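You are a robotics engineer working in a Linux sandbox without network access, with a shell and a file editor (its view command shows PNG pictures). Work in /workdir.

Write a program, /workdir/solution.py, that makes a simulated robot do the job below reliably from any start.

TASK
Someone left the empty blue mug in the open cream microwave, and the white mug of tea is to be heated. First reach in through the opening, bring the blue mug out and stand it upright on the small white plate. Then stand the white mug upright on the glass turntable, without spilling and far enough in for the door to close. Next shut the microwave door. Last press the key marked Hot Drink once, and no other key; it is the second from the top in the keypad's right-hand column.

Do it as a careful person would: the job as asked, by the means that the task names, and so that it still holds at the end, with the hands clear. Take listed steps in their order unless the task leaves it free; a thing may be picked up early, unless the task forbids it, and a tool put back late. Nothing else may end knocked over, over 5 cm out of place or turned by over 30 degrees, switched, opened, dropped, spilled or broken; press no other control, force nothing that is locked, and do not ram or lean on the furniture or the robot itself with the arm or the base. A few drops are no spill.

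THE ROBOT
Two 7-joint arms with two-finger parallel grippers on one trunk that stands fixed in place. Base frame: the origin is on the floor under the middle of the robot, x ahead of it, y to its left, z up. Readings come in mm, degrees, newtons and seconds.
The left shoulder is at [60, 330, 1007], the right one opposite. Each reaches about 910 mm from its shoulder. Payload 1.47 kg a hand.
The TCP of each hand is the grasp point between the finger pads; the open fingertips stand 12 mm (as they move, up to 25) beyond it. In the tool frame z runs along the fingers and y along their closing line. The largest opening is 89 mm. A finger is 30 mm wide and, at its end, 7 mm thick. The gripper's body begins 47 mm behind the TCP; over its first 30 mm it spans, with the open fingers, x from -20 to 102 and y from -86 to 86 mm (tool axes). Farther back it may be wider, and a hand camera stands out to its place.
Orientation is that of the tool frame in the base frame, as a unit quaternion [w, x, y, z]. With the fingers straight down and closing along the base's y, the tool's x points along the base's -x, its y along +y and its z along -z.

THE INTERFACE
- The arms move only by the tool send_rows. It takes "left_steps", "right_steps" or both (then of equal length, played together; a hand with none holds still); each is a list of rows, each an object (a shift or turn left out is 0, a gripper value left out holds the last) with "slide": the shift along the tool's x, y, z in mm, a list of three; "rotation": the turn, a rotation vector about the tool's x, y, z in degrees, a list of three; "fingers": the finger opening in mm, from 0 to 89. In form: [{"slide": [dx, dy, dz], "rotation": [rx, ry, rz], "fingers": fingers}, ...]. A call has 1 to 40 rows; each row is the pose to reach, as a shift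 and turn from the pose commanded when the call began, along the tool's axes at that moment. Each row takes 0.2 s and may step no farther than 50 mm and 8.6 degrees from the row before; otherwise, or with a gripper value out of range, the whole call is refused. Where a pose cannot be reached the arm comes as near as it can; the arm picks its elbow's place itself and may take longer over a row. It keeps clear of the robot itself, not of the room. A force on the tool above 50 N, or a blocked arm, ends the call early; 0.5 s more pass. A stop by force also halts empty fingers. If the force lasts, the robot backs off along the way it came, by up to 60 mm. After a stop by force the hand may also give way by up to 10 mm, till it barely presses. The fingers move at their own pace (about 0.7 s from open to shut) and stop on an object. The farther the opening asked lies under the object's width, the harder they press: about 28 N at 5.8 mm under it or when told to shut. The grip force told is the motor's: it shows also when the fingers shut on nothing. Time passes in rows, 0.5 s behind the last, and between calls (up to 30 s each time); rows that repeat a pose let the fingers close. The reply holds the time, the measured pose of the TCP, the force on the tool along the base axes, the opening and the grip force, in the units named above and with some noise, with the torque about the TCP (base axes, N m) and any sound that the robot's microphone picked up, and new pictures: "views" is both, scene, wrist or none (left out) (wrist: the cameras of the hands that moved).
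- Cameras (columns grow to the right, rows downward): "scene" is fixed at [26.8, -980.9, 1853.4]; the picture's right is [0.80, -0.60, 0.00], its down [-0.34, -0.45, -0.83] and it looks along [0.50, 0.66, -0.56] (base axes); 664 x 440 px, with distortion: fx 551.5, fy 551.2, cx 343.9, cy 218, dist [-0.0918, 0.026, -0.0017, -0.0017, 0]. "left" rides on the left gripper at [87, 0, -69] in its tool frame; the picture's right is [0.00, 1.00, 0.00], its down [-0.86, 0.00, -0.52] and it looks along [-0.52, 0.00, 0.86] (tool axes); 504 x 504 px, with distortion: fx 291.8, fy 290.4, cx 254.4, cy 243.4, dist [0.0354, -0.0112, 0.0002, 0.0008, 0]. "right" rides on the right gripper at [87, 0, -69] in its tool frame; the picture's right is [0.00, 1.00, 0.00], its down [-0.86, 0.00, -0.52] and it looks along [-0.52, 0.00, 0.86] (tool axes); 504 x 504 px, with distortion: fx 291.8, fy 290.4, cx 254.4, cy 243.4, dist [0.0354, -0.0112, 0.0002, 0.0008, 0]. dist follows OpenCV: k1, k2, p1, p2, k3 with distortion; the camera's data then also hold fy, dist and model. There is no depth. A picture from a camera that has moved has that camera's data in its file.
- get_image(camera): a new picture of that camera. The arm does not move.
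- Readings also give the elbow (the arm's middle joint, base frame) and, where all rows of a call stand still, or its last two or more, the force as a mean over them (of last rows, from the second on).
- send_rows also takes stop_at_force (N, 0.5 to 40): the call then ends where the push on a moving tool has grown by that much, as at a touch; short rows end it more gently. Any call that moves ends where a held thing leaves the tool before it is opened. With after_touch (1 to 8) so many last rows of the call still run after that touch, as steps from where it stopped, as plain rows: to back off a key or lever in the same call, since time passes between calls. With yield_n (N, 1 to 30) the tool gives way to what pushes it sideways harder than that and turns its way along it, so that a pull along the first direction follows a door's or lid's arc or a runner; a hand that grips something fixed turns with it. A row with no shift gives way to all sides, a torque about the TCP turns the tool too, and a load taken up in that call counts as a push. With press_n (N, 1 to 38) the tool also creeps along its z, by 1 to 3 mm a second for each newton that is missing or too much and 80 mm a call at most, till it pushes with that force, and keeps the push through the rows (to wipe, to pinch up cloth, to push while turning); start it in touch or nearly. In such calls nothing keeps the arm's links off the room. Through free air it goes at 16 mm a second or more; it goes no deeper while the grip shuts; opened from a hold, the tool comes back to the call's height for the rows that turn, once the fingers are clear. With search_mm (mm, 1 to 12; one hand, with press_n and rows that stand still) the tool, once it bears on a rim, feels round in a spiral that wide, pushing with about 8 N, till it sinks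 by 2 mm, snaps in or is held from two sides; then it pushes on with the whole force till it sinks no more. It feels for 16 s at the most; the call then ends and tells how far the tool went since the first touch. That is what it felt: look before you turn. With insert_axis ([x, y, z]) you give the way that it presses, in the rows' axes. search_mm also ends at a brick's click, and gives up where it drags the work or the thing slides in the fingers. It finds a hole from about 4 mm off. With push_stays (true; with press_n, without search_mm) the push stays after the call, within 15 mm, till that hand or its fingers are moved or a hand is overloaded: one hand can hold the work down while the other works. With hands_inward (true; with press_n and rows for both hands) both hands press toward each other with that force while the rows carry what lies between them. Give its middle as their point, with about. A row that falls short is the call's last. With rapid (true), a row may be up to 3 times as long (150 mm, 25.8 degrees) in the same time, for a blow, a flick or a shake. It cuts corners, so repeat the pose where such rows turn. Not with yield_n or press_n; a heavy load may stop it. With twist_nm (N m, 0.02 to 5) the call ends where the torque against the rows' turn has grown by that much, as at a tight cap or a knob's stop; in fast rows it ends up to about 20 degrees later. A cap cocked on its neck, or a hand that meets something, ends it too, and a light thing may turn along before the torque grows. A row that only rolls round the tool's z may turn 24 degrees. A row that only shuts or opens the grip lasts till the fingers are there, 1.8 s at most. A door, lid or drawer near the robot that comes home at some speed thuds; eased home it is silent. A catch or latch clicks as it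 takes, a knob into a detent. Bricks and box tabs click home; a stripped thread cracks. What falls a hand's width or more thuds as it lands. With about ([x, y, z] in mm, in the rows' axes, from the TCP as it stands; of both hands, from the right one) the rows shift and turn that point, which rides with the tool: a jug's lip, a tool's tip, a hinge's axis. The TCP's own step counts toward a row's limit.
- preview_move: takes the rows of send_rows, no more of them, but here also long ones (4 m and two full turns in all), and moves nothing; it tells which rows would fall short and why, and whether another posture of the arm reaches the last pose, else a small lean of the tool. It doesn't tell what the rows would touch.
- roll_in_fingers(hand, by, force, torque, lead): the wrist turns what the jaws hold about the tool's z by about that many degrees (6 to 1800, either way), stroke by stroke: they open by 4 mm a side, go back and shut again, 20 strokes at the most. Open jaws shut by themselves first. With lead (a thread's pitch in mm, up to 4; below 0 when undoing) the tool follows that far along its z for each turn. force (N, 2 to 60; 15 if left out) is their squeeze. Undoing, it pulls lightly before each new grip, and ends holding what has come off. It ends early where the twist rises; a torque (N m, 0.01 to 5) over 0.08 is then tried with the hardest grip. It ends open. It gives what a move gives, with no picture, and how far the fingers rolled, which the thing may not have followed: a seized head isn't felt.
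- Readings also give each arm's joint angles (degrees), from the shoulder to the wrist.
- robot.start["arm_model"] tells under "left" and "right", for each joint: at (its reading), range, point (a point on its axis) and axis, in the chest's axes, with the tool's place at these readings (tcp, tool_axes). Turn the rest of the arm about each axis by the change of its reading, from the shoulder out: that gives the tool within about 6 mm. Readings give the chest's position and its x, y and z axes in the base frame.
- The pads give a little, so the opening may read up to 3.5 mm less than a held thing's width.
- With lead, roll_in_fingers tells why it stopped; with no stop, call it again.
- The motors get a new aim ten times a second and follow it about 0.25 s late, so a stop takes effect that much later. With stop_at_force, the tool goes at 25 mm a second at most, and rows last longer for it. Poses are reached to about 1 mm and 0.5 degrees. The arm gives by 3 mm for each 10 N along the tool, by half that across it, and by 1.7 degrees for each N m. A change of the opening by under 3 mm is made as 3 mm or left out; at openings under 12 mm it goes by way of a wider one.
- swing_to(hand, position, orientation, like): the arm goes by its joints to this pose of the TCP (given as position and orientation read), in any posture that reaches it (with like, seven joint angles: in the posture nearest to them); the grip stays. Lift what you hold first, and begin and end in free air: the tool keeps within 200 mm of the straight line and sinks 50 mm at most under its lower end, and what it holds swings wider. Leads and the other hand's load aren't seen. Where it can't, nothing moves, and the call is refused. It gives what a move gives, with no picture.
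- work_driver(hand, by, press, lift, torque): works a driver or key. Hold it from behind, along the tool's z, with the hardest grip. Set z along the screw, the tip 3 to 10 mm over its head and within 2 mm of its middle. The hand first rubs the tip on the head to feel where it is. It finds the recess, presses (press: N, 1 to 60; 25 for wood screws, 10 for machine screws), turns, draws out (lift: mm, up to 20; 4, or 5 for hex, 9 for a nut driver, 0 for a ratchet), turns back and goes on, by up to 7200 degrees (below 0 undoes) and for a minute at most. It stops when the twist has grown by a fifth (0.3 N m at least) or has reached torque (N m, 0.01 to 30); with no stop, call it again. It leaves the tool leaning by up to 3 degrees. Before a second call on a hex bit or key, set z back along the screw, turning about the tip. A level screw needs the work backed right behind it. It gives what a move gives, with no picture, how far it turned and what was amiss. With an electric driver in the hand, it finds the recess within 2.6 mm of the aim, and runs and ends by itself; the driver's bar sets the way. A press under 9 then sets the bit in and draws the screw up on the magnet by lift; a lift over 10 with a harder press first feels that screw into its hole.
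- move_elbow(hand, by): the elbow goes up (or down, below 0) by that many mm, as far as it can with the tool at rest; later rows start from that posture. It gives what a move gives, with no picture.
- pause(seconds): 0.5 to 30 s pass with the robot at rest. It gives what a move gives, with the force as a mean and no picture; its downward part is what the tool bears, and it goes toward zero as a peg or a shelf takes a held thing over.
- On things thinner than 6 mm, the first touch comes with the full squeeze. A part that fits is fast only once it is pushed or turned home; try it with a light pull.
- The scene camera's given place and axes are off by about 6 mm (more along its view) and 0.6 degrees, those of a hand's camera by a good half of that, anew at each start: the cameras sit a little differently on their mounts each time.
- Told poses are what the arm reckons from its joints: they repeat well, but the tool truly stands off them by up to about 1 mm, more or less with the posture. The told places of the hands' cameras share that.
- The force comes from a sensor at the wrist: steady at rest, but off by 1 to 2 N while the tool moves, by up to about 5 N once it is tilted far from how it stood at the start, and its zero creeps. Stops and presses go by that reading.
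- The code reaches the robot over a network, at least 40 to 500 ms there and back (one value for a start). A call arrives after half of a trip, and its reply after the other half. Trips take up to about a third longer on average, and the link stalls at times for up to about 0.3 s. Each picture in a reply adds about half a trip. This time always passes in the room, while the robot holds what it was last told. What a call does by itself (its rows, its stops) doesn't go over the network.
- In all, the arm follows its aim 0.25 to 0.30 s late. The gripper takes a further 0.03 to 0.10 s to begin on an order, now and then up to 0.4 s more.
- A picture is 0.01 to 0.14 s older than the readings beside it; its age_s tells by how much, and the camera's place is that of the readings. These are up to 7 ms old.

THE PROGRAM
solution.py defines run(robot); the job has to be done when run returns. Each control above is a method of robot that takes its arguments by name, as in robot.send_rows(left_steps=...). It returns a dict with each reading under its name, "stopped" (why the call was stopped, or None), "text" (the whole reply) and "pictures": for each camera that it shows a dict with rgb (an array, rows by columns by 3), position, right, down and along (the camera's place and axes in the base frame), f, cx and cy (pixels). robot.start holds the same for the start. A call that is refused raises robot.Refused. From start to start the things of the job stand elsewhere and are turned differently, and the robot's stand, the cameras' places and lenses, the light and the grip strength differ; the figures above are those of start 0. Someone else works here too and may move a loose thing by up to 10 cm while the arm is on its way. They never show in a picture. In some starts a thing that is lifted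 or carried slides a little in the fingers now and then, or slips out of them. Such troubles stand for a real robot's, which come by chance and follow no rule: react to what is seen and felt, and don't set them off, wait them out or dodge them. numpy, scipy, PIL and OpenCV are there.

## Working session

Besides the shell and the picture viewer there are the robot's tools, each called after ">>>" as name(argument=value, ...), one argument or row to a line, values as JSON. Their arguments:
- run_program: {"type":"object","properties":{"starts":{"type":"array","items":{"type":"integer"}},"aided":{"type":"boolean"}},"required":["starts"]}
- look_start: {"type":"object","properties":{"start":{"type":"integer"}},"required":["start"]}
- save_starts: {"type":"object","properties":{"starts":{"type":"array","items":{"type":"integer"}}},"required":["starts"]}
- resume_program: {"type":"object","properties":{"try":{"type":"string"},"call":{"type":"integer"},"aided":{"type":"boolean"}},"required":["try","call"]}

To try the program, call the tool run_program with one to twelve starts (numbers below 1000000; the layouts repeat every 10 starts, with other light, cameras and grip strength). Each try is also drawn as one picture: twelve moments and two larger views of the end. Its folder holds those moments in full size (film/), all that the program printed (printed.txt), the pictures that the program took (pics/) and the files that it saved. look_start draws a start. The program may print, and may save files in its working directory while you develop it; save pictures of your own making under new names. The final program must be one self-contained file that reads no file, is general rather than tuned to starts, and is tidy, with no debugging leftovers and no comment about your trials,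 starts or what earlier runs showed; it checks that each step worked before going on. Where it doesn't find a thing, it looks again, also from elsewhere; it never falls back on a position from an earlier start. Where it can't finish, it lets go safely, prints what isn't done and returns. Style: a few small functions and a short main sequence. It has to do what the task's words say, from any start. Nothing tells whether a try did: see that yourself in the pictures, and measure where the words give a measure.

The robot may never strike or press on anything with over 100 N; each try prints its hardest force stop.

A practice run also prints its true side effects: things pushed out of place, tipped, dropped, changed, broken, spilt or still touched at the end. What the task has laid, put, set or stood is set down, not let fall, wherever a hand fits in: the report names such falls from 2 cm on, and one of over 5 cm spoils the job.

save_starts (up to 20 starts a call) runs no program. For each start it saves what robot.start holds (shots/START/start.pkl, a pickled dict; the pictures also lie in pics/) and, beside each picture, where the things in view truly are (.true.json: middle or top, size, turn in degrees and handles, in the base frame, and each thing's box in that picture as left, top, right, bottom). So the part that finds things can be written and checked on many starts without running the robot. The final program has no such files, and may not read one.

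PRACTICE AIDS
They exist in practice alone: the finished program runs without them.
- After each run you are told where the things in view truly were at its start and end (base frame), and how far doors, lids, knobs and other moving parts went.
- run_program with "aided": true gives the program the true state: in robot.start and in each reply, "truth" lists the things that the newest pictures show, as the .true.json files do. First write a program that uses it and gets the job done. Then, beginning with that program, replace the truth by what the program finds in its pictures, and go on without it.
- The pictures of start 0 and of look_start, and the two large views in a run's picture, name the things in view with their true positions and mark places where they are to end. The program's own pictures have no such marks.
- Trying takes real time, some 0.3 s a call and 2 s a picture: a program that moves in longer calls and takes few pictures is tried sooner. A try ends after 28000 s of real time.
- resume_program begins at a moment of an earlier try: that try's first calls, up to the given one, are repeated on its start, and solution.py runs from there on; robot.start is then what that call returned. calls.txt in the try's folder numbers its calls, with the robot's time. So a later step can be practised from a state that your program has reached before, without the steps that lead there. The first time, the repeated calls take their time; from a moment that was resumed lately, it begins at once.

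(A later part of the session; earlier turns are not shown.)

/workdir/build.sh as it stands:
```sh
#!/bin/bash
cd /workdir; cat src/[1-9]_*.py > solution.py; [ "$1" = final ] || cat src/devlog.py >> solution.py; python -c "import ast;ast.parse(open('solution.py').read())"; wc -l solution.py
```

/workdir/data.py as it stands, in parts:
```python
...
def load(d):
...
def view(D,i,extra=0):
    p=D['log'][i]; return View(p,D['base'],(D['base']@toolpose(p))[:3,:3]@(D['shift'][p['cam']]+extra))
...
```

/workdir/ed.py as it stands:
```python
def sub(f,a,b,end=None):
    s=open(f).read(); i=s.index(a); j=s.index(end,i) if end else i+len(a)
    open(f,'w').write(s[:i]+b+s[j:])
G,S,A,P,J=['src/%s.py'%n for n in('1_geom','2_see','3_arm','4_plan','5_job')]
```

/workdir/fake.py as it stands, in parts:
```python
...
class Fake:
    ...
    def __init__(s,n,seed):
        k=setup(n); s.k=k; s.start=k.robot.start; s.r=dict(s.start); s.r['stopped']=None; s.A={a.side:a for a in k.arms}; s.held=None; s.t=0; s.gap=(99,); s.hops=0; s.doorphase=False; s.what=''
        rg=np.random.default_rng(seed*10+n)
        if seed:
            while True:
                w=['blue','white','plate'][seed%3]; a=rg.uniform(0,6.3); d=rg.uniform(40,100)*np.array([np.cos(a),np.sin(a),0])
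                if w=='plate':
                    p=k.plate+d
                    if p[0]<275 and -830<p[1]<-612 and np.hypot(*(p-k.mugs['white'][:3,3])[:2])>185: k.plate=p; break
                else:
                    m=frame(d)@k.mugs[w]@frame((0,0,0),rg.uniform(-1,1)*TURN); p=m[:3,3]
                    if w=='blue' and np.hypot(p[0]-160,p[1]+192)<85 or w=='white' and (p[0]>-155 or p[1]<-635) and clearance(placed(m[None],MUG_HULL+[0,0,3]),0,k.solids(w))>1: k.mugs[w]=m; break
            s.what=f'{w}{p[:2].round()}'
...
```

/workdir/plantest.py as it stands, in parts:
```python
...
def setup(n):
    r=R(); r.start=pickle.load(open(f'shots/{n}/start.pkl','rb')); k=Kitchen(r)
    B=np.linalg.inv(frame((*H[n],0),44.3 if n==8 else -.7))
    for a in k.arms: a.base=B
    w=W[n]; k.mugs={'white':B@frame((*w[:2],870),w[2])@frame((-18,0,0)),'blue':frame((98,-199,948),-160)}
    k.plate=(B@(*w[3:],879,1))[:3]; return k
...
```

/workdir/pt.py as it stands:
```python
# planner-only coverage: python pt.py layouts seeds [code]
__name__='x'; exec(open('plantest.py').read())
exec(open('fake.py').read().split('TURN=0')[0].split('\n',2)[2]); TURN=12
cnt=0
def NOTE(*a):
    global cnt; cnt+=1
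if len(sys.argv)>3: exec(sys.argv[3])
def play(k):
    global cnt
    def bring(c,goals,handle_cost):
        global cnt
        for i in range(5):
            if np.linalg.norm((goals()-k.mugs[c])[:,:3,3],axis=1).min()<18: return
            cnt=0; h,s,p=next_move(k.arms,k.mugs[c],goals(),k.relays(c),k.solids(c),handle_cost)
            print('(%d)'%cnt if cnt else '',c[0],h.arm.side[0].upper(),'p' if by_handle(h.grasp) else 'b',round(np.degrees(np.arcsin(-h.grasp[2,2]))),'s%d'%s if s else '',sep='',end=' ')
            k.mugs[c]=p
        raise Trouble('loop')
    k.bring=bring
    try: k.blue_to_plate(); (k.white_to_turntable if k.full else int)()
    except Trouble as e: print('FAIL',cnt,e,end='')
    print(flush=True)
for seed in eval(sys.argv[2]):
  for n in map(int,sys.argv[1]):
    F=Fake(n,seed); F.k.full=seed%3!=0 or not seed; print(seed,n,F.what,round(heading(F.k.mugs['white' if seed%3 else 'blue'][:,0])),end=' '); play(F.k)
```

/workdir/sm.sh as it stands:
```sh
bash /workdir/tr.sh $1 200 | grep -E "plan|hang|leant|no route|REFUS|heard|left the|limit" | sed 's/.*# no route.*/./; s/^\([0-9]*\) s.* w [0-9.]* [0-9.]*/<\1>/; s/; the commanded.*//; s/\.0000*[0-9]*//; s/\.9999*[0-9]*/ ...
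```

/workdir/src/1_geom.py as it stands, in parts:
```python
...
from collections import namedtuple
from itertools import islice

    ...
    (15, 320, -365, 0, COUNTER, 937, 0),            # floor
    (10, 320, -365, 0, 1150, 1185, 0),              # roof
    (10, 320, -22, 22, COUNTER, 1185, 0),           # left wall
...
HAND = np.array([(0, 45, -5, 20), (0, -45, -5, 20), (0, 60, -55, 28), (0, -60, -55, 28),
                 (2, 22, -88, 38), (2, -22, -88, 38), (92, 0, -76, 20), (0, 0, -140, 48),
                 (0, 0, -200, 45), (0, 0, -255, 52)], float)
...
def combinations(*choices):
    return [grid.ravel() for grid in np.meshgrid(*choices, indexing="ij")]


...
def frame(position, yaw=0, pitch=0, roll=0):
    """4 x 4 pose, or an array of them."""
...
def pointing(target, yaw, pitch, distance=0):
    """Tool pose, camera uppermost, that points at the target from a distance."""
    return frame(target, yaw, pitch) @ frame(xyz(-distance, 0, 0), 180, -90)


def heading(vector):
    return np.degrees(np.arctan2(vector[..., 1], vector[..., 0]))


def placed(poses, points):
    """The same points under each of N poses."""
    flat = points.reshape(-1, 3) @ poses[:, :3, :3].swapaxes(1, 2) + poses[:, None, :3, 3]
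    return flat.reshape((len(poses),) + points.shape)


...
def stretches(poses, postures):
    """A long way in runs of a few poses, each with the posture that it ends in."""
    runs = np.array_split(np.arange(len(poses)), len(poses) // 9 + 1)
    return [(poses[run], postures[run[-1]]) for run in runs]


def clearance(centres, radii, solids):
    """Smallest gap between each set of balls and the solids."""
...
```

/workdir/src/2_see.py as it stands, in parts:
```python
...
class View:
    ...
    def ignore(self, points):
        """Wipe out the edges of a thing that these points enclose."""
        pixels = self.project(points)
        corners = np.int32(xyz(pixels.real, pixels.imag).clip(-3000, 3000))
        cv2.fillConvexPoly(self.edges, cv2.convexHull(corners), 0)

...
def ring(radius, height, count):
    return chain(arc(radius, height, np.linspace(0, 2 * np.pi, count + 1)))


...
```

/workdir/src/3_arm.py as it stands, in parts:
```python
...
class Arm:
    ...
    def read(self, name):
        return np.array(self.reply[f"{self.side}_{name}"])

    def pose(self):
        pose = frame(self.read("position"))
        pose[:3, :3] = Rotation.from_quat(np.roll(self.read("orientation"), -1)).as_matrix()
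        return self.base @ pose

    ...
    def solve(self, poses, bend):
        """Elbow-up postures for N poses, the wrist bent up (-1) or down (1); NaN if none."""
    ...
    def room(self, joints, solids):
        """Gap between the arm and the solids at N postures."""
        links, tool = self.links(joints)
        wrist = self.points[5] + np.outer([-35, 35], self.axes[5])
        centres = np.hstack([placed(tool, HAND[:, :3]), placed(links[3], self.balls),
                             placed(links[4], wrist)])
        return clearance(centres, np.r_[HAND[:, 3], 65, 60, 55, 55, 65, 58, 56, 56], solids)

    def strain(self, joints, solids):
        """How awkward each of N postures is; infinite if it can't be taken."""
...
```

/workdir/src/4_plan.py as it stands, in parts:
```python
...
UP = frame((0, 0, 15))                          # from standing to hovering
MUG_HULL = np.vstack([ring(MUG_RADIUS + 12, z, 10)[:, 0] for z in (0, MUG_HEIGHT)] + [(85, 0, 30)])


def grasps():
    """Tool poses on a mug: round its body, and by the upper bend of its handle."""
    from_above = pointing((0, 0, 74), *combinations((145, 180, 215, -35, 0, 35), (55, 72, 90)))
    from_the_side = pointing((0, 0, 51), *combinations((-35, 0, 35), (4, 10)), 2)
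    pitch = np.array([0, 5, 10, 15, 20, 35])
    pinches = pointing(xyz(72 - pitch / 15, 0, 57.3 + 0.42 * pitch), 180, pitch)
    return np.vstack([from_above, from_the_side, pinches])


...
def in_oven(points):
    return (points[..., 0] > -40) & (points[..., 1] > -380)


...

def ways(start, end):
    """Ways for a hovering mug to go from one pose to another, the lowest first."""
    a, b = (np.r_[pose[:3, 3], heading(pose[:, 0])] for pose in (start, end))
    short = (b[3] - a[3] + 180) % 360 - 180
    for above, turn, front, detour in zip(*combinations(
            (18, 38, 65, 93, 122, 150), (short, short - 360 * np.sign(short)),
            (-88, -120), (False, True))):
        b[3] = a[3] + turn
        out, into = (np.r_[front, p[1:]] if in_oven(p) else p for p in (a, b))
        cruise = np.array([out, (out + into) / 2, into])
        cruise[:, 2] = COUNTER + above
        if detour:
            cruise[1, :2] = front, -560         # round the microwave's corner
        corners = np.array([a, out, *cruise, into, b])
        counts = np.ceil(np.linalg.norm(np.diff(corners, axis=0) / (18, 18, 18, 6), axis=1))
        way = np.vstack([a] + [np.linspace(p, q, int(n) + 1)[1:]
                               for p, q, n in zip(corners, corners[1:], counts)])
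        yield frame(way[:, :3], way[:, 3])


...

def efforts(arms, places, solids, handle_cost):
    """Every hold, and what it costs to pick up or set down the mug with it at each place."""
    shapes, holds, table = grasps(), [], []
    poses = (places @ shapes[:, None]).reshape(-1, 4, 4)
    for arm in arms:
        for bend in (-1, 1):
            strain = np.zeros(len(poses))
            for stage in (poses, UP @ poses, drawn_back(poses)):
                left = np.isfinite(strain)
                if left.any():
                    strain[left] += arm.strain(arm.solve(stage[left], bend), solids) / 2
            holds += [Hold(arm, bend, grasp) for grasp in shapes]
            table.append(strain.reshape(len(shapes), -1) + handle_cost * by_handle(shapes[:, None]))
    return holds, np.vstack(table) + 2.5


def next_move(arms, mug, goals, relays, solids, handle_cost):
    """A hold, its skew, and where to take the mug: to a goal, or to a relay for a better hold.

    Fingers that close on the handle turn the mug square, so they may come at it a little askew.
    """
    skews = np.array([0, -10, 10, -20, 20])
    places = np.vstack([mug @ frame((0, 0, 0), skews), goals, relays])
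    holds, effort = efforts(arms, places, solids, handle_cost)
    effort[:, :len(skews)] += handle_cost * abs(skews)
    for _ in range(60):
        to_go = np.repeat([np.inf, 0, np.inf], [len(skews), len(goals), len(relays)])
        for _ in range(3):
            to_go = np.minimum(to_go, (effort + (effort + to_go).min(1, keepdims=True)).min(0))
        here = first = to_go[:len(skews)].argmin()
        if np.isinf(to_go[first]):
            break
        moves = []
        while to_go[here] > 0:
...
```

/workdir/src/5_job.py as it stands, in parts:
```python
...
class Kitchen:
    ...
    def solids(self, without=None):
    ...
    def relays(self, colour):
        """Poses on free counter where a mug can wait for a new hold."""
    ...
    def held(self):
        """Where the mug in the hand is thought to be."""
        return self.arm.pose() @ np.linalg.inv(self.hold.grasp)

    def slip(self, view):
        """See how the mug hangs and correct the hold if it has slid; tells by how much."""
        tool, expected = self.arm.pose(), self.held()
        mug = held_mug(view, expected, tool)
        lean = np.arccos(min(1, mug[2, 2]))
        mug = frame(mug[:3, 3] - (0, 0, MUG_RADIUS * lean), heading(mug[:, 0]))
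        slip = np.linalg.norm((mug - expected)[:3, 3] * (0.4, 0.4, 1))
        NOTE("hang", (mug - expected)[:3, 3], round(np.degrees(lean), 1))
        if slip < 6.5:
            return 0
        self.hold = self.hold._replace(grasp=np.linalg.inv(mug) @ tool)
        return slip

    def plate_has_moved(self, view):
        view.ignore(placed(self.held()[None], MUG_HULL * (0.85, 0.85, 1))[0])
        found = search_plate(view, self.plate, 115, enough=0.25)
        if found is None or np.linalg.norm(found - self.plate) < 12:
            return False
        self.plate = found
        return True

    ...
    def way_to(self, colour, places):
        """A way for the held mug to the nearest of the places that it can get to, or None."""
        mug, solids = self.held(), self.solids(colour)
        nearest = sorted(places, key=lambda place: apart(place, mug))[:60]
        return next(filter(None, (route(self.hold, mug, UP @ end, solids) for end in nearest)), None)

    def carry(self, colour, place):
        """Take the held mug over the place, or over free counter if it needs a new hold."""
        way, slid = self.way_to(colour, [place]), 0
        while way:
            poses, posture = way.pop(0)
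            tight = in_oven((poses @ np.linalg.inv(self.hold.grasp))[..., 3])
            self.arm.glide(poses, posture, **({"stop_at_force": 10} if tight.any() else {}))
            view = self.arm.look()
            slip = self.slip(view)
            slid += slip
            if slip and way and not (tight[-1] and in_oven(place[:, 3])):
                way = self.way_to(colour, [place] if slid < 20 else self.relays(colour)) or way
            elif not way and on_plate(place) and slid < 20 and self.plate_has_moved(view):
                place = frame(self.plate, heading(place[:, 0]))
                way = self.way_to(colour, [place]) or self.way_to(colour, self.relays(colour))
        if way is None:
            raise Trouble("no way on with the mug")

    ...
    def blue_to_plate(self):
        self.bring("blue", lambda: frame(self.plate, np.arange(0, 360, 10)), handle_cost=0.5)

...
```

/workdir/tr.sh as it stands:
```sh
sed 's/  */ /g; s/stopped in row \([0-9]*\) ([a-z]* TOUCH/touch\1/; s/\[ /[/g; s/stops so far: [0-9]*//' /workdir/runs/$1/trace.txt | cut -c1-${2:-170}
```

```bash
cd /workdir && pkill -f pt.py; cat /tmp/p1.txt /tmp/p2.txt | grep -E "FAIL|\([0-9][0-9]\)"; cat /tmp/p1.txt /tmp/p2.txt | wc -l; python - <<'EOF'
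from ed import *
sub(G,'(10, 320, -365, 0, 1150, 1185, 0),','(12, 320, -365, 0, 1155, 1185, 0),')
sub(P,'def ways(','''def way_out(place, front):
    """Corners (x, y, z, yaw) from a place up over the turntable's lip and out of the oven."""
    x, y, _, yaw = place
    steps = [(92, 24), (50, 40), (front, 40)] if in_oven(place) else []
    return [place] + [(min(x, depth), y, TURNTABLE + lift, yaw) for depth, lift in steps]


def ways(start, end):
    """Ways for a hovering mug to go from one pose to another, the lowest first."""
    a, b = (np.r_[pose[:3, 3], heading(pose[:, 0])] for pose in (start, end))
    short = (b[3] - a[3] + 180) % 360 - 180
    for above, turn, front, detour in zip(*combinations(
            (22, 44, 66, 90, 118, 150), (short, short - 360 * np.sign(short)),
            (-88, -120), (False, True))):
        b[3] = a[3] + turn
        out, into = way_out(a, front), way_out(b, front)[::-1]
        cruise = np.linspace(out[-1], into[0], 3)
        cruise[:, 2] = COUNTER + above
        if detour:
            cruise[1, :2] = front, -560         # round the microwave's corner
        corners = np.array([*out, *cruise, *into])
''','        counts = np.ceil')
sub(P,'''    from_the_side = pointing((0, 0, 51), *combinations((-35, 0, 35), (4, 10)), 2)
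''','''    yaw, pitch, height = combinations((-35, 0, 35), (4, 10), (44, 51))
    from_the_side = pointing(xyz(0, 0, height), yaw, pitch, 2)
''')
sub(P,'handle_cost * abs(skews)','handle_cost * abs(skews) / 3')
sub(J,'handle_cost=0.5','handle_cost=1.5')
EOF
cat > why.py <<'EOF'
__name__='x'; exec(open('plantest.py').read())
def explain(hold,a,b,S):
    out=[]
    for mugs in ways(a,b):
        g=clearance(placed(mugs,MUG_HULL),0,S)[1:-1].min(initial=8)
        if g<8: continue
        Q=hold.arm.solve(mugs@hold.grasp,hold.bend); s=hold.arm.strain(Q,S); i=s.argmax(); q=np.nan_to_num(Q[i]); G=[hold.arm.room(q[None],[x])[0] for x in S]
        out.append((s[i],np.isinf(s).sum(),s[[0,-1]].round(1).tolist(),i,len(s),mugs[i,:3,3].round().tolist(),q.round().tolist(),int(np.argmin(G)),round(min(G)),np.abs(np.diff(Q,axis=0)).max().round()))
    return min(out) if out else 'hull'
_route=route; N=0
def route(h,a,b,S):
    global N
    r=_route(h,a,b,S)
    if not r:
        N+=1
        if N%int(sys.argv[3])==1 or sys.argv[3]=='1': print(h.arm.side,h.bend,h.grasp[:3,3].round(),round(heading(a[:,0])),b[:3,3].round(),round(heading(b[:,0])),*explain(h,a,b,S))
    return r
k=setup(int(sys.argv[1])); c='blue'; exec(sys.argv[2])
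def bring(c,goals,handle_cost):
    h,s,p=next_move(k.arms,k.mugs[c],goals(),k.relays(c),k.solids(c),handle_cost); print(h.arm.side,h.bend,h.grasp[:3,3],s,p[:3,3],heading(p[:,0]))
k.bring=bring; (k.blue_to_plate if c=='blue' else k.white_to_turntable)()
EOF
export OMP_NUM_THREADS=1; python why.py 8 "k.mugs['blue']=frame((147,-147,948),-157)" 8 2>&1 | tail -9 & python why.py 8 "k.mugs['blue']=frame((134,-259,948),-160)" 8 2>&1 | tail -9 > /tmp/w2; wait; cat /tmp/w2
```

```text
2 8 plate[ 139. -826.] 69 (16)bLp15 bLp35 (3)wLb10 
2 9 plate[ 205. -771.] -96 (25)bLp10 (13)bRp20 wLb90 wLb10 
4 6 white[ -49. -542.] -132 (5)bRp5 (2)bRp35 FAIL 60 no way found to move the mug
5 5 plate[ 232. -777.] 78 (18)bLp10 (14)bRp20 wRb72 wLb10 
6 8 blue[ 147. -147.] -157 FAIL 60 no way found to move the mug
9 8 blue[ 184. -229.] -170 FAIL 60 no way found to move the mug
12 8 blue[ 178. -241.] -160 FAIL 60 no way found to move the mug
7 8 white[-122. -643.] 70 (14)bLp15 bLp35 (5)wLb10 
8 2 plate[ 218. -755.] 82 (10)bLp10 (7)bRp35 wRb90 wLb10 
8 5 plate[ 251. -679.] 78 FAIL 0 no way found to move the mug
8 8 plate[ 157. -705.] 69 (26)bLp15 (3)bLp35 (3)wLb10 
86
  File "/workdir/why.py", line 21, in <module>
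    k.bring=bring; (k.blue_to_plate if c=='blue' else k.white_to_turntable)()
                   ~~~~~~~~~~~~~~~~~~~~~~~~~~~~~~~~~~~~~~~~~~~~~~~~~~~~~~~~^^
  File "<string>", line 249, in blue_to_plate
  File "/workdir/why.py", line 20, in bring
    h,s,p=next_move(k.arms,k.mugs[c],goals(),k.relays(c),k.solids(c),handle_cost); print(h.arm.side,h.bend,h.grasp[:3,3],s,p[:3,3],heading(p[:,0]))
          ~~~~~~~~~^^^^^^^^^^^^^^^^^^^^^^^^^^^^^^^^^^^^^^^^^^^^^^^^^^^^^^^^^^^^^^
  File "<string>", line 133, in next_move
x.Trouble: no way found to move the mug
  File "/workdir/why.py", line 21, in <module>
    k.bring=bring; (k.blue_to_plate if c=='blue' else k.white_to_turntable)()
                   ~~~~~~~~~~~~~~~~~~~~~~~~~~~~~~~~~~~~~~~~~~~~~~~~~~~~~~~~^^
  File "<string>", line 249, in blue_to_plate
  File "/workdir/why.py", line 20, in bring
    h,s,p=next_move(k.arms,k.mugs[c],goals(),k.relays(c),k.solids(c),handle_cost); print(h.arm.side,h.bend,h.grasp[:3,3],s,p[:3,3],heading(p[:,0]))
          ~~~~~~~~~^^^^^^^^^^^^^^^^^^^^^^^^^^^^^^^^^^^^^^^^^^^^^^^^^^^^^^^^^^^^^^
  File "<string>", line 133, in next_move
x.Trouble: no way found to move the mug
```

```bash
cd /workdir && sed -i 's/^    return r$/    if N>17: sys.exit()\n    return r/' why.py; export OMP_NUM_THREADS=1; python why.py 8 "k.mugs['blue']=frame((147,-147,948),-157)" 4 2>&1 | tail -9 & python why.py 8 "k.mugs['blue']=frame((134,-259,948),-160)" 4 2>&1 | tail -9 > /tmp/w2; wait; cat /tmp/w2;  python why.py 9 "k.plate=np.array([205,-771,879])" 4 & python why.py 6 "k.mugs={'white':frame((-49,-542,870),-132),'blue':frame(k.plate,180)};c='white'" 4 > /tmp/w2; wait; cat /tmp/w2; python -c "
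import pickle; print(pickle.load(open('shots/0/start.pkl','rb'))['arm_model']['left'])"
```

```text
left 1 [72.  0. 59.] -157 [ 135. -784.  894.] -170 inf 5 [6.0, 2.5] 15 66 [-88.0, -147.0, 988.0] [-44.0, -63.0, 0.0, 177.0, -126.0, 29.0, 132.0] 12 91 11.0
....left 1 [71.  0. 62.] -157 [ 135. -784.  894.] -170 inf 1 [11.3, 2.3] 15 66 [-88.0, -147.0, 988.0] [-48.0, -63.0, 0.0, 174.0, -119.0, 22.0, 124.0] 12 91 13.0
....left 1 [71.  0. 62.] -157 [ 135. -784.  894.] 180 inf 1 [11.3, 2.1] 15 67 [-88.0, -147.0, 988.0] [-48.0, -63.0, 0.0, 174.0, -119.0, 22.0, 124.0] 12 91 8.0
....left 1 [72.  0. 59.] -157 [ 135. -784.  894.] 180 inf 6 [6.0, 2.8] 15 67 [-88.0, -147.0, 988.0] [-44.0, -63.0, 0.0, 177.0, -126.0, 29.0, 132.0] 12 91 7.0
....left 1 [71.  0. 62.] -157 [ 135. -784.  894.] -170 inf 1 [11.3, 2.3] 15 66 [-88.0, -147.0, 988.0] [-48.0, -63.0, 0.0, 174.0, -119.0, 22.0, 124.0] 12 91 13.0
.left -1 [72.  0. 59.] -180 [-115. -330.  885.] -160 inf 6 [1.3, 3.8] 11 27 [-36.0, -259.0, 988.0] [-26.0, -12.0, 0.0, 177.0, 20.0, -71.0, -5.0] 6 110 357.0
....left -1 [71.  0. 62.] -180 [-115. -330.  885.] -160 inf 7 [6.4, 2.6] 10 27 [-19.0, -259.0, 988.0] [-26.0, -18.0, 0.0, 174.0, 22.0, -58.0, -9.0] 6 98 358.0
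....left -1 [72.  0. 59.] -180 [-115. -330.  885.] -160 inf 6 [1.3, 3.8] 11 27 [-36.0, -259.0, 988.0] [-26.0, -12.0, 0.0, 177.0, 20.0, -71.0, -5.0] 6 110 357.0
....left -1 [71.  0. 62.] -180 [-115. -410.  885.] 180 inf 9 [6.4, 2.6] 10 47 [-19.0, -259.0, 988.0] [-26.0, -18.0, 0.0, 174.0, 22.0, -58.0, -9.0] 6 98 358.0
....left -1 [71.  0. 62.] -180 [-115. -250.  885.] -160 inf 7 [6.4, 4.0] 10 25 [-19.0, -259.0, 988.0] [-26.0, -18.0, 0.0, 174.0, 22.0, -58.0, -9.0] 6 98 358.0
.right 1 [ 0.  0. 74.] 180 [ 205. -771.  894.] 150 inf 2 [0.2, 0.1] 36 43 [205.0, -771.0, 988.0] [0.0, 0.0, 0.0, 0.0, 0.0, 0.0, 0.0] 1 379 nan
....right 1 [ 0.  0. 74.] -160 [ 205. -771.  894.] 160 inf 2 [0.1, 0.2] 41 48 [205.0, -771.0, 988.0] [0.0, 0.0, 0.0, 0.0, 0.0, 0.0, 0.0] 1 379 nan
....right 1 [ 0.  0. 74.] 180 [ 205. -771.  894.] 130 inf 5 [0.2, 0.8] 36 44 [191.0, -761.0, 988.0] [8.0, 60.0, 0.0, 23.0, -14.0, 65.0, 25.0] 4 97 nan
....right 1 [ 0.  0. 74.] -160 [ 205. -771.  894.] -160 inf 5 [0.5, 0.8] 39 47 [191.0, -761.0, 988.0] [8.0, 57.0, 0.0, 29.0, -15.0, 62.0, 27.0] 4 98 nan
....right 1 [ 0.  0. 74.] -160 [ 205. -771.  894.] 140 inf 2 [0.1, 0.2] 41 48 [205.0, -771.0, 988.0] [0.0, 0.0, 0.0, 0.0, 0.0, 0.0, 0.0] 1 379 nan
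.right 1 [ 0.  0. 74.] -132 [-115. -570.  885.] -40 h u l l
....right 1 [ 0.  0. 74.] -132 [-115. -490.  885.] -80 h u l l
....right 1 [ 0.  0. 74.] -132 [-115. -490.  885.] -60 h u l l
....right 1 [ 0.  0. 74.] -132 [-115. -570.  885.] -40 h u l l
....right 1 [ 0.  0. 74.] -132 [-115. -650.  885.] -80 h u l l
.{'at': [67.64, -30.2, -25.52, 101.44, -13.0, 105.93, -138.42], 'range': [[-175.0, 175.0], [-116.0, 118.0], [-175.0, 175.0], [-3.0, 181.0], [-175.0, 175.0], [-95.0, 178.0], [-175.0, 175.0]], 'point': [[60.0, 330.0, 0.0], [60.0, 330.0, 0.0], [3.9, 466.3, 253.2], [40.4, 437.0, 277.1], [282.9, 245.1, 443.4], [282.9, 245.1, 443.4], [339.6, 194.7, 346.3]], 'axis': [[0.0, 0.0, -1.0], [0.9248, 0.3804, 0.0], [0.1914, -0.4652, -0.8643], [0.693, 0.6876, -0.2167], [-0.7193, 0.6386, -0.2735], [0.664, 0.7477, -0.0003], [0.001, -0.0005, 1.0]], 'slides': [False, False, False, False, False, False, False], 'tcp': [339.5, 194.7, 196.5], 'tool_axes': [[-1.0, 0.0005, 0.001], [0.0005, 1.0, 0.0005], [-0.001, 0.0005, -1.0]]}
```

```bash
cd /workdir && python - <<'EOF'
from ed import *
sub(P,'MUG_HULL = ','''MUG_BALLS = np.vstack([ring(30, 22, 8)[:, 0], ring(30, 80, 8)[:, 0], (62, 0, 45)])   # of radius 22
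''','\n\ndef grasps')
sub(P,'def way_out(','''def way_out(place, front, veer):
    """Corners (x, y, z, yaw) from a place up over the turntable's lip and out of the oven."""
    x, y, _, yaw = place
    if not in_oven(place):
        return [place]
    return [place, (min(x, 92), y, TURNTABLE + 24, yaw), (min(x, 50), y, TURNTABLE + 40, yaw),
            (min(x, front), min(y, -210) if veer else y, TURNTABLE + 40, yaw + veer)]


def ways(start, end):
    """The corners of ways for a hovering mug to go from one pose to another, the lowest first."""
    a, b = (np.r_[pose[:3, 3], heading(pose[:, 0])] for pose in (start, end))
    short = (b[3] - a[3] + 180) % 360 - 180
    for heights, turn, door, detour in product(
            [(22, 22), (44, 44), (66, 66), (90, 90), (118, 44), (118, 118), (150, 44), (150, 150)],
            (short, short - 360 * np.sign(short)),
            [(-88, 0), (-120, 0), (-75, 25), (-75, -25)], (False, True)):
        b[3] = a[3] + turn
        out, into = way_out(a, *door), way_out(b, *door)[::-1]
        cruise = np.linspace(out[-1], into[0], 3)
        cruise[:, 2] = COUNTER + np.repeat(heights, (2, 1))
        if detour:
            cruise[1, :2] = door[0], -560       # round the microwave's corner
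        yield np.array([*out, *cruise, *into])


def route(hold, start, end, solids):
    """Stretches that carry the mug upright from start to end, or None."""
    arm, options = hold.arm, np.array(list(ways(start, end)))
    spots, index = np.unique(options.reshape(-1, 4), axis=0, return_inverse=True)
    strains = arm.strain(arm.solve(frame(spots[:, :3], spots[:, 3]) @ hold.grasp, hold.bend), solids)
    strains = strains[index].reshape(len(options), -1)
    limit = min(14, max(strains[0, [0, -1]]) + 4)
    for corners in options[strains.max(1) < limit]:
        counts = np.ceil(np.linalg.norm(np.diff(corners, axis=0) / (18, 18, 18, 6), axis=1))
        way = np.vstack([corners[0]] + [np.linspace(p, q, int(n) + 1)[1:]
                                        for p, q, n in zip(corners, corners[1:], counts)])
        mugs = frame(way[:, :3], way[:, 3])
        gaps = clearance(placed(mugs[:-1], MUG_BALLS), 22, solids)
        if (gaps < np.minimum(8, gaps[0] - 1 + np.arange(len(gaps)))).any():
            continue
        postures = arm.solve(mugs @ hold.grasp, hold.bend)
        if abs(np.diff(postures, axis=0)).max() < 25 and arm.strain(postures, solids).max() < limit:
            return stretches(mugs @ hold.grasp, postures)
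    return None


''','def efforts')
sub(P,'for _ in range(60):','for _ in range(150):')
sub(G,'import islice','import product')
sub(J,'view.ignore(placed(self.held()[None], MUG_HULL * (0.85, 0.85, 1))[0])','''hull = arc(MUG_RADIUS + 4, *combinations((0, MUG_HEIGHT), np.radians(range(0, 360, 30))))
        view.ignore(placed(self.held()[None], hull)[0])''')
sub('why.py','    for mugs in ways(a,b):','''    for corners in list(ways(a,b))[::3]:
        counts = np.ceil(np.linalg.norm(np.diff(corners, axis=0) / (18, 18, 18, 6), axis=1))
        way = np.vstack([corners[0]] + [np.linspace(p, q, int(n) + 1)[1:] for p, q, n in zip(corners, corners[1:], counts)]); mugs = frame(way[:, :3], way[:, 3])
        g=clearance(placed(mugs,MUG_BALLS),22,S)[1:-1].min(initial=8)
''','        if g<8')
sub('fake.py','clearance(placed(m[None],MUG_HULL+[0,0,3]),0,','clearance(placed(m[None],MUG_BALLS+[0,0,3]),22,')
sub('pt.py',"'s%d'%s if s else '',","'s%d'%s if s else '','h%d'%h.grasp[2,3] if h.grasp[2,3]<55 else '',")
EOF
export OMP_NUM_THREADS=1; time (python pt.py 0123456789 "[0]" > /tmp/p1.txt 2>&1 & (python pt.py 8 "[3,6,9,12,2]"; python pt.py 9 "[2]"; python pt.py 6 "[4]"; python pt.py 5 "[5]") > /tmp/p2.txt 2>&1; wait); cat /tmp/p1.txt /tmp/p2.txt
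```

```text
0 0  -160 bLp10 bRb55 (35)wLb72 (7)wLb4h51 
0 1  -160 bLp10 bRb72 (34)wRb90 (8)wLb4h51 
0 2  -160 bLp15 bRb72 (25)wRb90 (6)wLb4h51 
0 3  -160 bLp10 bRb55 (20)wRb90 (6)wLb4h51 
0 4  -160 bLp15 bRb72 (34)wRb90 (8)wLb4h51 
0 5  -160 bLp10 bRp35 (1)wRb72 (1)wLb4h51 
0 6  -160 (3)bRp10 bRp20 (42)wRb55 (10)wLb4h51 
0 7  -160 bLp10 bRp20 (2)wRb72 (1)wLb4h51 
0 8  -160 bLp15 (105)wLb90 (15)wLb4h51 
0 9  -160 bRp15 (35)wLb90 (8)wLb4h51 
3 8 blue[ 134. -259.] -161 bLp5s-20 bLp20 
6 8 blue[ 147. -147.] -157 (19)bLp5 bLp20 
9 8 blue[ 184. -229.] -170 (11)bLp5 bLp20 
12 8 blue[ 178. -241.] -160 (12)bLp5s-10 bLp20 
2 8 plate[ 139. -826.] 69 (17)bLp15 bLp35 (105)wLb90 (15)wLb4h51 
2 9 plate[ 205. -771.] -96 bLp15 bRb55 (35)wLb90 (8)wLb4h51 
4 6 white[-146. -581.] -126 (3)bRp10 bRp20 (50)wRb90 (22)wLb4h51 
5 5 plate[ 232. -777.] 78 bLp10 bRp35 (1)wRb72 (1)wLb4h51 
real	5m46.840s
user	9m9.636s
sys	0m30.416s
```

```bash
cd /workdir && export OMP_NUM_THREADS=1; python why.py 1 "k.mugs={'white':frame((-115,-570,870),-40),'blue':frame(k.plate,180)};c='white'" 1
```

```text
left -1 [-2.  0. 51.] -40 [ 125. -217.  963.] 0 inf 2 [0.0, 1.5] 40 45 [64.0, -217.0, 983.0] [7.0, 26.0, 0.0, 120.0, 8.0, -47.0, -5.0] 9 -1 4.0
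.left -1 [-2.  0. 44.] -40 [ 125. -217.  963.] 0 9.157336141001803 0 [0.0, 0.6] 40 45 [64.0, -217.0, 983.0] [7.0, 27.0, 0.0, 120.0, 8.0, -48.0, -4.0] 9 6 4.0
.left -1 [-2.  0. 51.] -40 [ 125. -192.  963.] 0 inf 2 [0.0, 1.5] 42 47 [64.0, -192.0, 983.0] [3.0, 26.0, 0.0, 121.0, 3.0, -47.0, -2.0] 9 -1 4.0
.left -1 [-2.  0. 44.] -40 [ 125. -192.  963.] 0 9.149761008957896 0 [0.0, 0.6] 42 47 [64.0, -192.0, 983.0] [3.0, 27.0, 0.0, 121.0, 3.0, -48.0, -2.0] 9 6 4.0
.left -1 [-2.  0. 51.] -40 [ 125. -192.  963.] 10 inf 2 [0.0, 1.6] 42 47 [64.0, -192.0, 983.0] [11.0, 28.0, 0.0, 117.0, 27.0, -48.0, -15.0] 9 -1 5.0
.left -1 [-2.  0. 44.] -40 [ 125. -192.  963.] 10 9.681847120553083 0 [0.0, 0.7] 42 47 [64.0, -192.0, 983.0] [11.0, 29.0, 0.0, 117.0, 27.0, -49.0, -15.0] 9 5 5.0
.left -1 [-2.  0. 51.] -40 [ 125. -217.  963.] 10 inf 2 [0.0, 1.6] 40 45 [64.0, -217.0, 983.0] [15.0, 29.0, 0.0, 116.0, 32.0, -48.0, -18.0] 9 -1 5.0
.left -1 [-2.  0. 44.] -40 [ 125. -217.  963.] 10 9.720907010754026 0 [0.0, 0.7] 40 45 [64.0, -217.0, 983.0] [14.0, 30.0, 0.0, 116.0, 32.0, -49.0, -18.0] 9 5 5.0
.left -1 [-2.  0. 51.] -40 [ 125. -192.  963.] 20 inf 3 [0.0, 1.9] 41 47 [50.0, -192.0, 988.0] [18.0, 30.0, 0.0, 112.0, 50.0, -51.0, -29.0] 9 3 5.0
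.left -1 [-2.  0. 44.] -40 [ 125. -192.  963.] 20 10.990041045360766 0 [0.0, 0.9] 42 47 [64.0, -192.0, 983.0] [17.0, 33.0, 0.0, 109.0, 49.0, -51.0, -28.0] 9 5 5.0
.left -1 [-2.   0.  51.1] 0 [ 125. -192.  948.] 0.0
```

```bash
cd /workdir && python - <<'EOF'
from ed import *
sub(G,'(12, 320, -365, 0, 1155','(20, 320, -365, 0, 1155')
sub(G,'(92, 0, -76, 20)','(91, 0, -86, 20)')
sub(P,'(min(x, 92), y, TURNTABLE + 24, yaw), (min(x, 50)','(min(x, 84), y, TURNTABLE + 24, yaw), (min(x, 45)')
EOF
export OMP_NUM_THREADS=1; time (python pt.py 01234 "[0]" > /tmp/p1.txt 2>&1 & python pt.py 56789 "[0]" > /tmp/p2.txt 2>&1; wait); cat /tmp/p1.txt /tmp/p2.txt; for s in 19 21 22 24 25 28 29; do bash sm.sh 017_start$s | sed 's/<[0-9]*> a touch.*//; s/<[0-9]*> heard.*//' | grep -v '^ *$'; echo; done
```

```text
0 0  -160 bLp15 bRb72 (1)wRb90 (1)wLb10h44 
0 1  -160 bLp20 (1)wRb90 (1)wLb10h44 
0 2  -160 bLp15 bRb72 (2)wRb90 (1)wLb10h44 
0 3  -160 bLp15 bRb55 (1)wRb90 (1)wLb10h44 
0 4  -160 bLp15 bRb72 (3)wRb90 (1)wLb10h44 
0 5  -160 bLp10 bRp35 wRb72 wLb10h51 
0 6  -160 bRp20 wRb55 wLb10h44 
0 7  -160 bLp10 bRp20 wRb72 wLb10h51 
0 8  -160 bLp20 (6)wLb10h44 
0 9  -160 bRp15 (2)wLb90 (1)wLb10h44 
 blue left -1 0 [71.7 0. 59.4] [-1. 0. -0.1] [-115. -410. 870.] 180.0 [0.4 0.3 -0.2] 1.0 [1.8 0.1 -4.6] 1.1 [1.6 0. -4.5] 0.4 [2.4 -0.2 -4.5] 0.8 [2. -0.8 -4.2] 0.8 
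 blue right 1 0 [69.7 0. 72. ] [-0.8 0. -0.6] [259.2 -762.7 879. ] 150.0 [-1.4 0.2 -1.3] 1.0 [-1.8 0.4 -0.6] 0.4 [-1.6 0.9 -1.1] 0.7 [-1.5 1.2 -0.9] 0.6 [-1.1 0.6 -0.7] 0.6 [-0.9 1.2 -1.4] 0.7 [-1.3 1.3 -0.9] 0.6 
 white left 1 0 [0. 0. 74.] [0. -0. -1.] [-115. -570. 870.] -40 [1.3 0.7 0.4] 0.5 [0.1 1.4 0.6] 0.2 [-1.2 1.5 0.4] 0.5 
 white left -1 0 [-2. 0. 51.3] [1. -0. -0.2] [125. -217. 948.] 0.0 [0.2 0.5 -0.5] 0.7 [3.7 -1.7 -20.5] 0.7 [0.3 0.3 0.1] 0.8 
 white left -1 0 [-2. 0. 51.3] [1. -0. -0.2] [125. -217. 948.] 0.0 [0.4 0.1 -0. ] 0.5 [0.5 -0.2 0.2] 0.4 [0.2 -0. 0.3] 0.2 [0.1 -0.1 -0.1] 0.3 [-0.7 0.1 -6.7] 0.1 
 white left -1 0 [-2. 0. 51.3] [1. -0. -0.2] [125. -217. 948.] 0.0 [1.1 -0.4 -0.2] 0.2 [-0.7 -0.1 -7.3] 0.9 [0.1 0.7 0.1] 0.6 [-0.1 0.6 -0.2] 0.9 [0.4 0.2 0.2] 0.6 [-0. 0.4 -0.2] 0.9 

 blue left -1 0 [71.3 0. 61.5] [-1. 0. -0.2] [-115. -570. 870.] 160.0 [-1.6 0.5 -0.9] 0.3 [0.1 -0.2 -4.2] 0.3 [-0.9 -1.1 -4.2] 0.4 [-3.1 -0.3 -8.4] 2.9 [0.6 -0.7 0.4] 2.7 [0.8 -0.6 0.1] 2.6 [0.7 -0.7 0.1] 3.0 
 blue right 1 0 [0. 0. 74.] [-0.3 -0.2 -1. ] [86.1 -714.7 879. ] 150.0 [2.4 -0.2 -0.3] 0.4 [2.2 -0.1 -0.6] 0.4 [1.6 -0.6 -0.5] 0.1 [1.6 -0.2 -0.2] 0.4 
 white right 1 0 [0. 0. 74.] [0. -0. -1.] [-115. -570. 870.] 0.0 [1.6 -1.2 0.6] 0.6 [1.1 -1.4 1. ] 0.3 [0.2 -1. 0.9] 0.7 [-0.6 -0.3 0.6] 0.4 [-0.4 0.4 0.9] 0.5 
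 white left -1 0 [-1.6 1.1 51.3] [0.8 -0.6 -0.2] [125. -217. 948.] 29 [0.2 -0.2 -0. ] 0.4 [1. -0.3 -20.6] 0.5 [0.6 -0.4 -0.2] 0.6 
 white left -1 0 [-1.6 1.1 51.3] [0.8 -0.6 -0.2] [125. -217. 948.] 29 [0.6 -0.2 -1. ] 0.5 [-0.4 0.1 -0.9] 0.2 [0.5 -0.2 -0.7] 0.2 [-0.1 0.3 -1.2] 0.2 [0.2 0.1 -0.9] 0.1 [2.3 -1.3 -2.4] 1.0 

. 
 blue left -1 0 [71.3 0. 61.5] [-1. 0. -0.2] [-115. -410. 870.] 180.0 [-0.7 -0.4 -1. ] 0.6 [-1.4 -0.1 -0.9] 0.5 [-1.3 -0.1 -0.8] 0.4 [-4.1 -0.4 -6.7] 3.3 [-0.3 -0.6 0. ] 2.9 [-0.3 -0.9 -0. ] 3.6 . 
 blue right 1 0 [0. 0. 74.] [-0.5 -0.3 -0.8] [127. -754.7 879. ] 150.0 [6.4 4.4 -3.2] 4.5 [6. 3.8 -2.6] 3.9 [6.6 3.1 -3.3] 4.4 [7.5 1.5 -4.9] 4.8 [5.2 0.5 -6.3] 3.4 [2.4 0.4 1. ] 4.8 [0.5 -0.2 1.1] 3.6 
 white right 1 0 [0. 0. 74.] [0. -0. -1.] [-115. -570. 870.] 0.0 [0.9 -1.6 -0.2] 0.5 [-1.3 -2.8 -4.2] 1.6 [-1.9 -1. -3.4] 1.4 [-5. 0.1 -9.8] 2.4 
 white left -1 0 [-1.6 1.1 51.3] [0.8 -0.6 -0.2] [125. -217. 948.] 29 [2. -0.3 -0. ] 0.3 [1.6 -0.4 -1.4] 1.0 [0.3 0.3 -1.7] 0.3 [-0.1 0.7 -2.7] 0.1 [0.3 0. -3.3] 0.2 [0.1 0.2 -3.1] 0.2 

 blue left -1 0 [71.3 0. 61.5] [-1. 0. -0.2] [-115. -410. 870.] 180.0 [-1.8 -0.4 -0.2] 0.3 [-2.3 0.4 0.1] 0.4 [-2. -0.6 -0.3] 0.4 [-1.6 -0.1 -1.1] 0.5 [-0.8 -0. -0.5] 0.4 
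 blue right 1 0 [0. 0. 74.] [-0.3 -0.2 -1. ] [79.9 -701.9 879. ] 160.0 [-0.1 1.4 -0.4] 0.5 [-0.3 0.9 -1.5] 0.5 [-0.3 1.1 -1.4] 0.7 [-0.3 1. -1.6] 0.4 [-0.1 0.6 -1.2] 0.7 [-0.2 1. -1.9] 0.8 
 white right 1 0 [0. 0. 74.] [0. -0. -1.] [-119.4 -625.4 870. ] 0.0 [-1.8 -0.8 -1.2] 0.5 [-1.4 0.4 -2.4] 1.1 [-0.5 0.7 -1.4] 0.9 [0.4 0.9 -1.9] 0.8 [1.7 -0.2 -1.5] 0.6 
 white left -1 0 [-1.6 1.1 51.3] [0.8 -0.6 -0.2] [125. -217. 948.] 29 [0.5 -0.8 0.4] 0.2 [1. -0.6 0.3] 0.4 [0.6 -0.5 -0.5] 0.3 [1.1 -0.3 0.3] 0.3 [1.1 -0.1 0.6] 0.3 [0.5 0. 0.5] 0.2 [0.9 -0.2 0.6] 0.4 

 blue left -1 0 [71.7 0. 59.4] [-1. 0. -0.1] [-115. -490. 870.] 140.0 [0.2 -0.5 0.2] 0.4 [4.2 1.4 -3. ] 2.3 [3.2 1.1 -2.5] 1.6 [3.8 -0.4 -2.5] 1.6 [0.1 -0.9 -2.3] 0.3 [1.2 -2.4 -2.5] 1.4 
 blue right 1 0 [69.7 0. 72. ] [-0.8 0. -0.6] [180.3 -700.9 879. ] -149 [-0.1 -1. 0. ] 0.2 [0.1 -1.4 -0.7] 0.6 [-3.3 -0.3 -4.6] 2.8 [-2.9 0.7 -3.8] 2.6 [-2.6 -1.2 -4.8] 2.4 [-4.9 -2.8 -9. ] 5.1 
 white right 1 0 [0. 0. 74.] [0.3 -0.2 -1. ] [-115. -570. 870.] 0.0 [0.4 1.6 -1.7] 0.2 [1.7 0.5 -2.2] 0.1 [2.1 -1.7 -1.6] 0.2 
 white left -1 0 [-1.6 1.1 51.1] [0.8 -0.6 -0.1] [125. -217. 948.] 40.0 [-1.3 -0.2 1. ] 0.3 [-0.9 -0.3 1.3] 0.1 [-1.3 -0.3 -0.8] 0.7 [-1.2 -0.3 -0.6] 0.4 [-1.2 -0.1 -0.4] 0.9 
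 white left -1 0 [-1.6 1.1 51.1] [0.8 -0.6 -0.1] [125. -217. 948.] 40.0 [-0.6 -0.5 0.4] 0.6 [-0.2 -0.5 -0.2] 0.6 [0.7 -0. 0.7] 0.5 [0.4 0.1 0.3] 0.6 [0.6 0.2 0.5] 0.4 [1.7 0.7 -5.8] 1.2 

. . . . . 
 blue left -1 0 [71. 0. 63.6] [-1. 0. -0.3] [130.3 -785.3 879. ] 160.0 [0. 1.3 -0.1] 0.5 [-2.2 0.7 -3.7] 1.8 [-9.2 -1.2 -14.9] 8.6 [0.2 -0.8 0.1] 8.3 [-0.3 -1. -0.2] 8.6 [-1.3 -0.6 -0.4] 8.7 [-2.3 -0.9 -0.1] 8.6 [-1.9 -0.9 -0. ] 8.7 . . 
 white left 1 0 [-1.6 1.1 51.3] [0.8 -0.6 -0.2] [125. -192. 948.] 59 [1.1 2.2 -1.2] 0.7 [1.4 1.9 -0.9] 0.5 [1.1 2. -0.8] 0.2 [0.1 1.3 -3. ] 0.2 [-0.3 1.2 -3. ] 0.1 . . 
 white left 1 0 [-1.6 1.1 51.3] [0.8 -0.6 -0.2] [125. -192. 948.] 59 [0.5 1.9 -0. ] 0.2 [0.2 0.9 -0. ] 0.1 [-0.3 1.1 -0.3] 0.8 [-0.4 1. -0.3] 0.7 [-0.1 1. -0.2] 0.6 [-0. 0.7 -0.5] 0.6 

 blue left -1 0 [71.3 0. 61.5] [-1. 0. -0.2] [-115. -410. 870.] 180.0 [-0.8 -0.3 0.2] 0.4 [-0.9 -0.4 -1.2] 0.9 [-1.6 0.1 -0.4] 0.4 [-1.2 0.1 -0.7] 1.0 [-0.8 0.4 -0.1] 0.6 
 blue right 1 0 [69.7 0. 72. ] [-0.8 0. -0.6] [258.2 -766. 879. ] 150.0 [0.1 0.4 -0.1] 0.1 [-1.5 0.5 0.3] 0.6 [-0.1 -0.5 0.2] 0.3 [-0.7 0.3 -0.2] 0.2 [-0.5 0.2 0.3] 0.3 [-0.4 -0.1 -0.8] 0.3 [-0.5 0.3 -0. ] 0.2 
 white left 1 0 [0. 0. 74.] [0. -0. -1.] [-115. -570. 870.] -40 [0.6 -0.4 1.5] 0.2 [0.6 0.1 1.3] 0.4 [0.7 0. 1.1] 0.3 
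 white left -1 0 [-2. 0. 51.3] [1. -0. -0.2] [125. -217. 948.] 0.0 [0.5 0.2 -0.4] 0.3 [-0.1 -0. -0.6] 0.2 [0.4 -0.6 -0.6] 0.4 [-0.2 -0.1 -1. ] 0.3 [-0.6 -0.2 -1.1] 0.4 [1.1 -0.1 -0.9] 0.6 

real	2m16.307s
user	4m6.498s
sys	0m13.813s
```

```bash
cd /workdir && python - <<'EOF'
from ed import *
sub(P,'[(22, 22), (44, 44)','[(18, 18), (44, 44)')
sub(J,'''                way = self.way_to(colour, [place] if slid < 20 else self.relays(colour)) or way
''','''                way = (self.way_to(colour, [place] * (slid < 20))
                       or self.way_to(colour, self.relays(colour)) or way)
''')
sub(J,'''        return slip

''','''        return float(slip)

''')
EOF
./build.sh; export OMP_NUM_THREADS=1; nohup python pt.py 0123456789 "[1,2,4,5,10]" > /tmp/p1.txt 2>&1 &
cd /workdir; export OMP_NUM_THREADS=1; nohup python pt.py 0123456789 "[6,9,12,15,18,7,8]" > /tmp/p2.txt 2>&1 &
```

```text
995 solution.py
```

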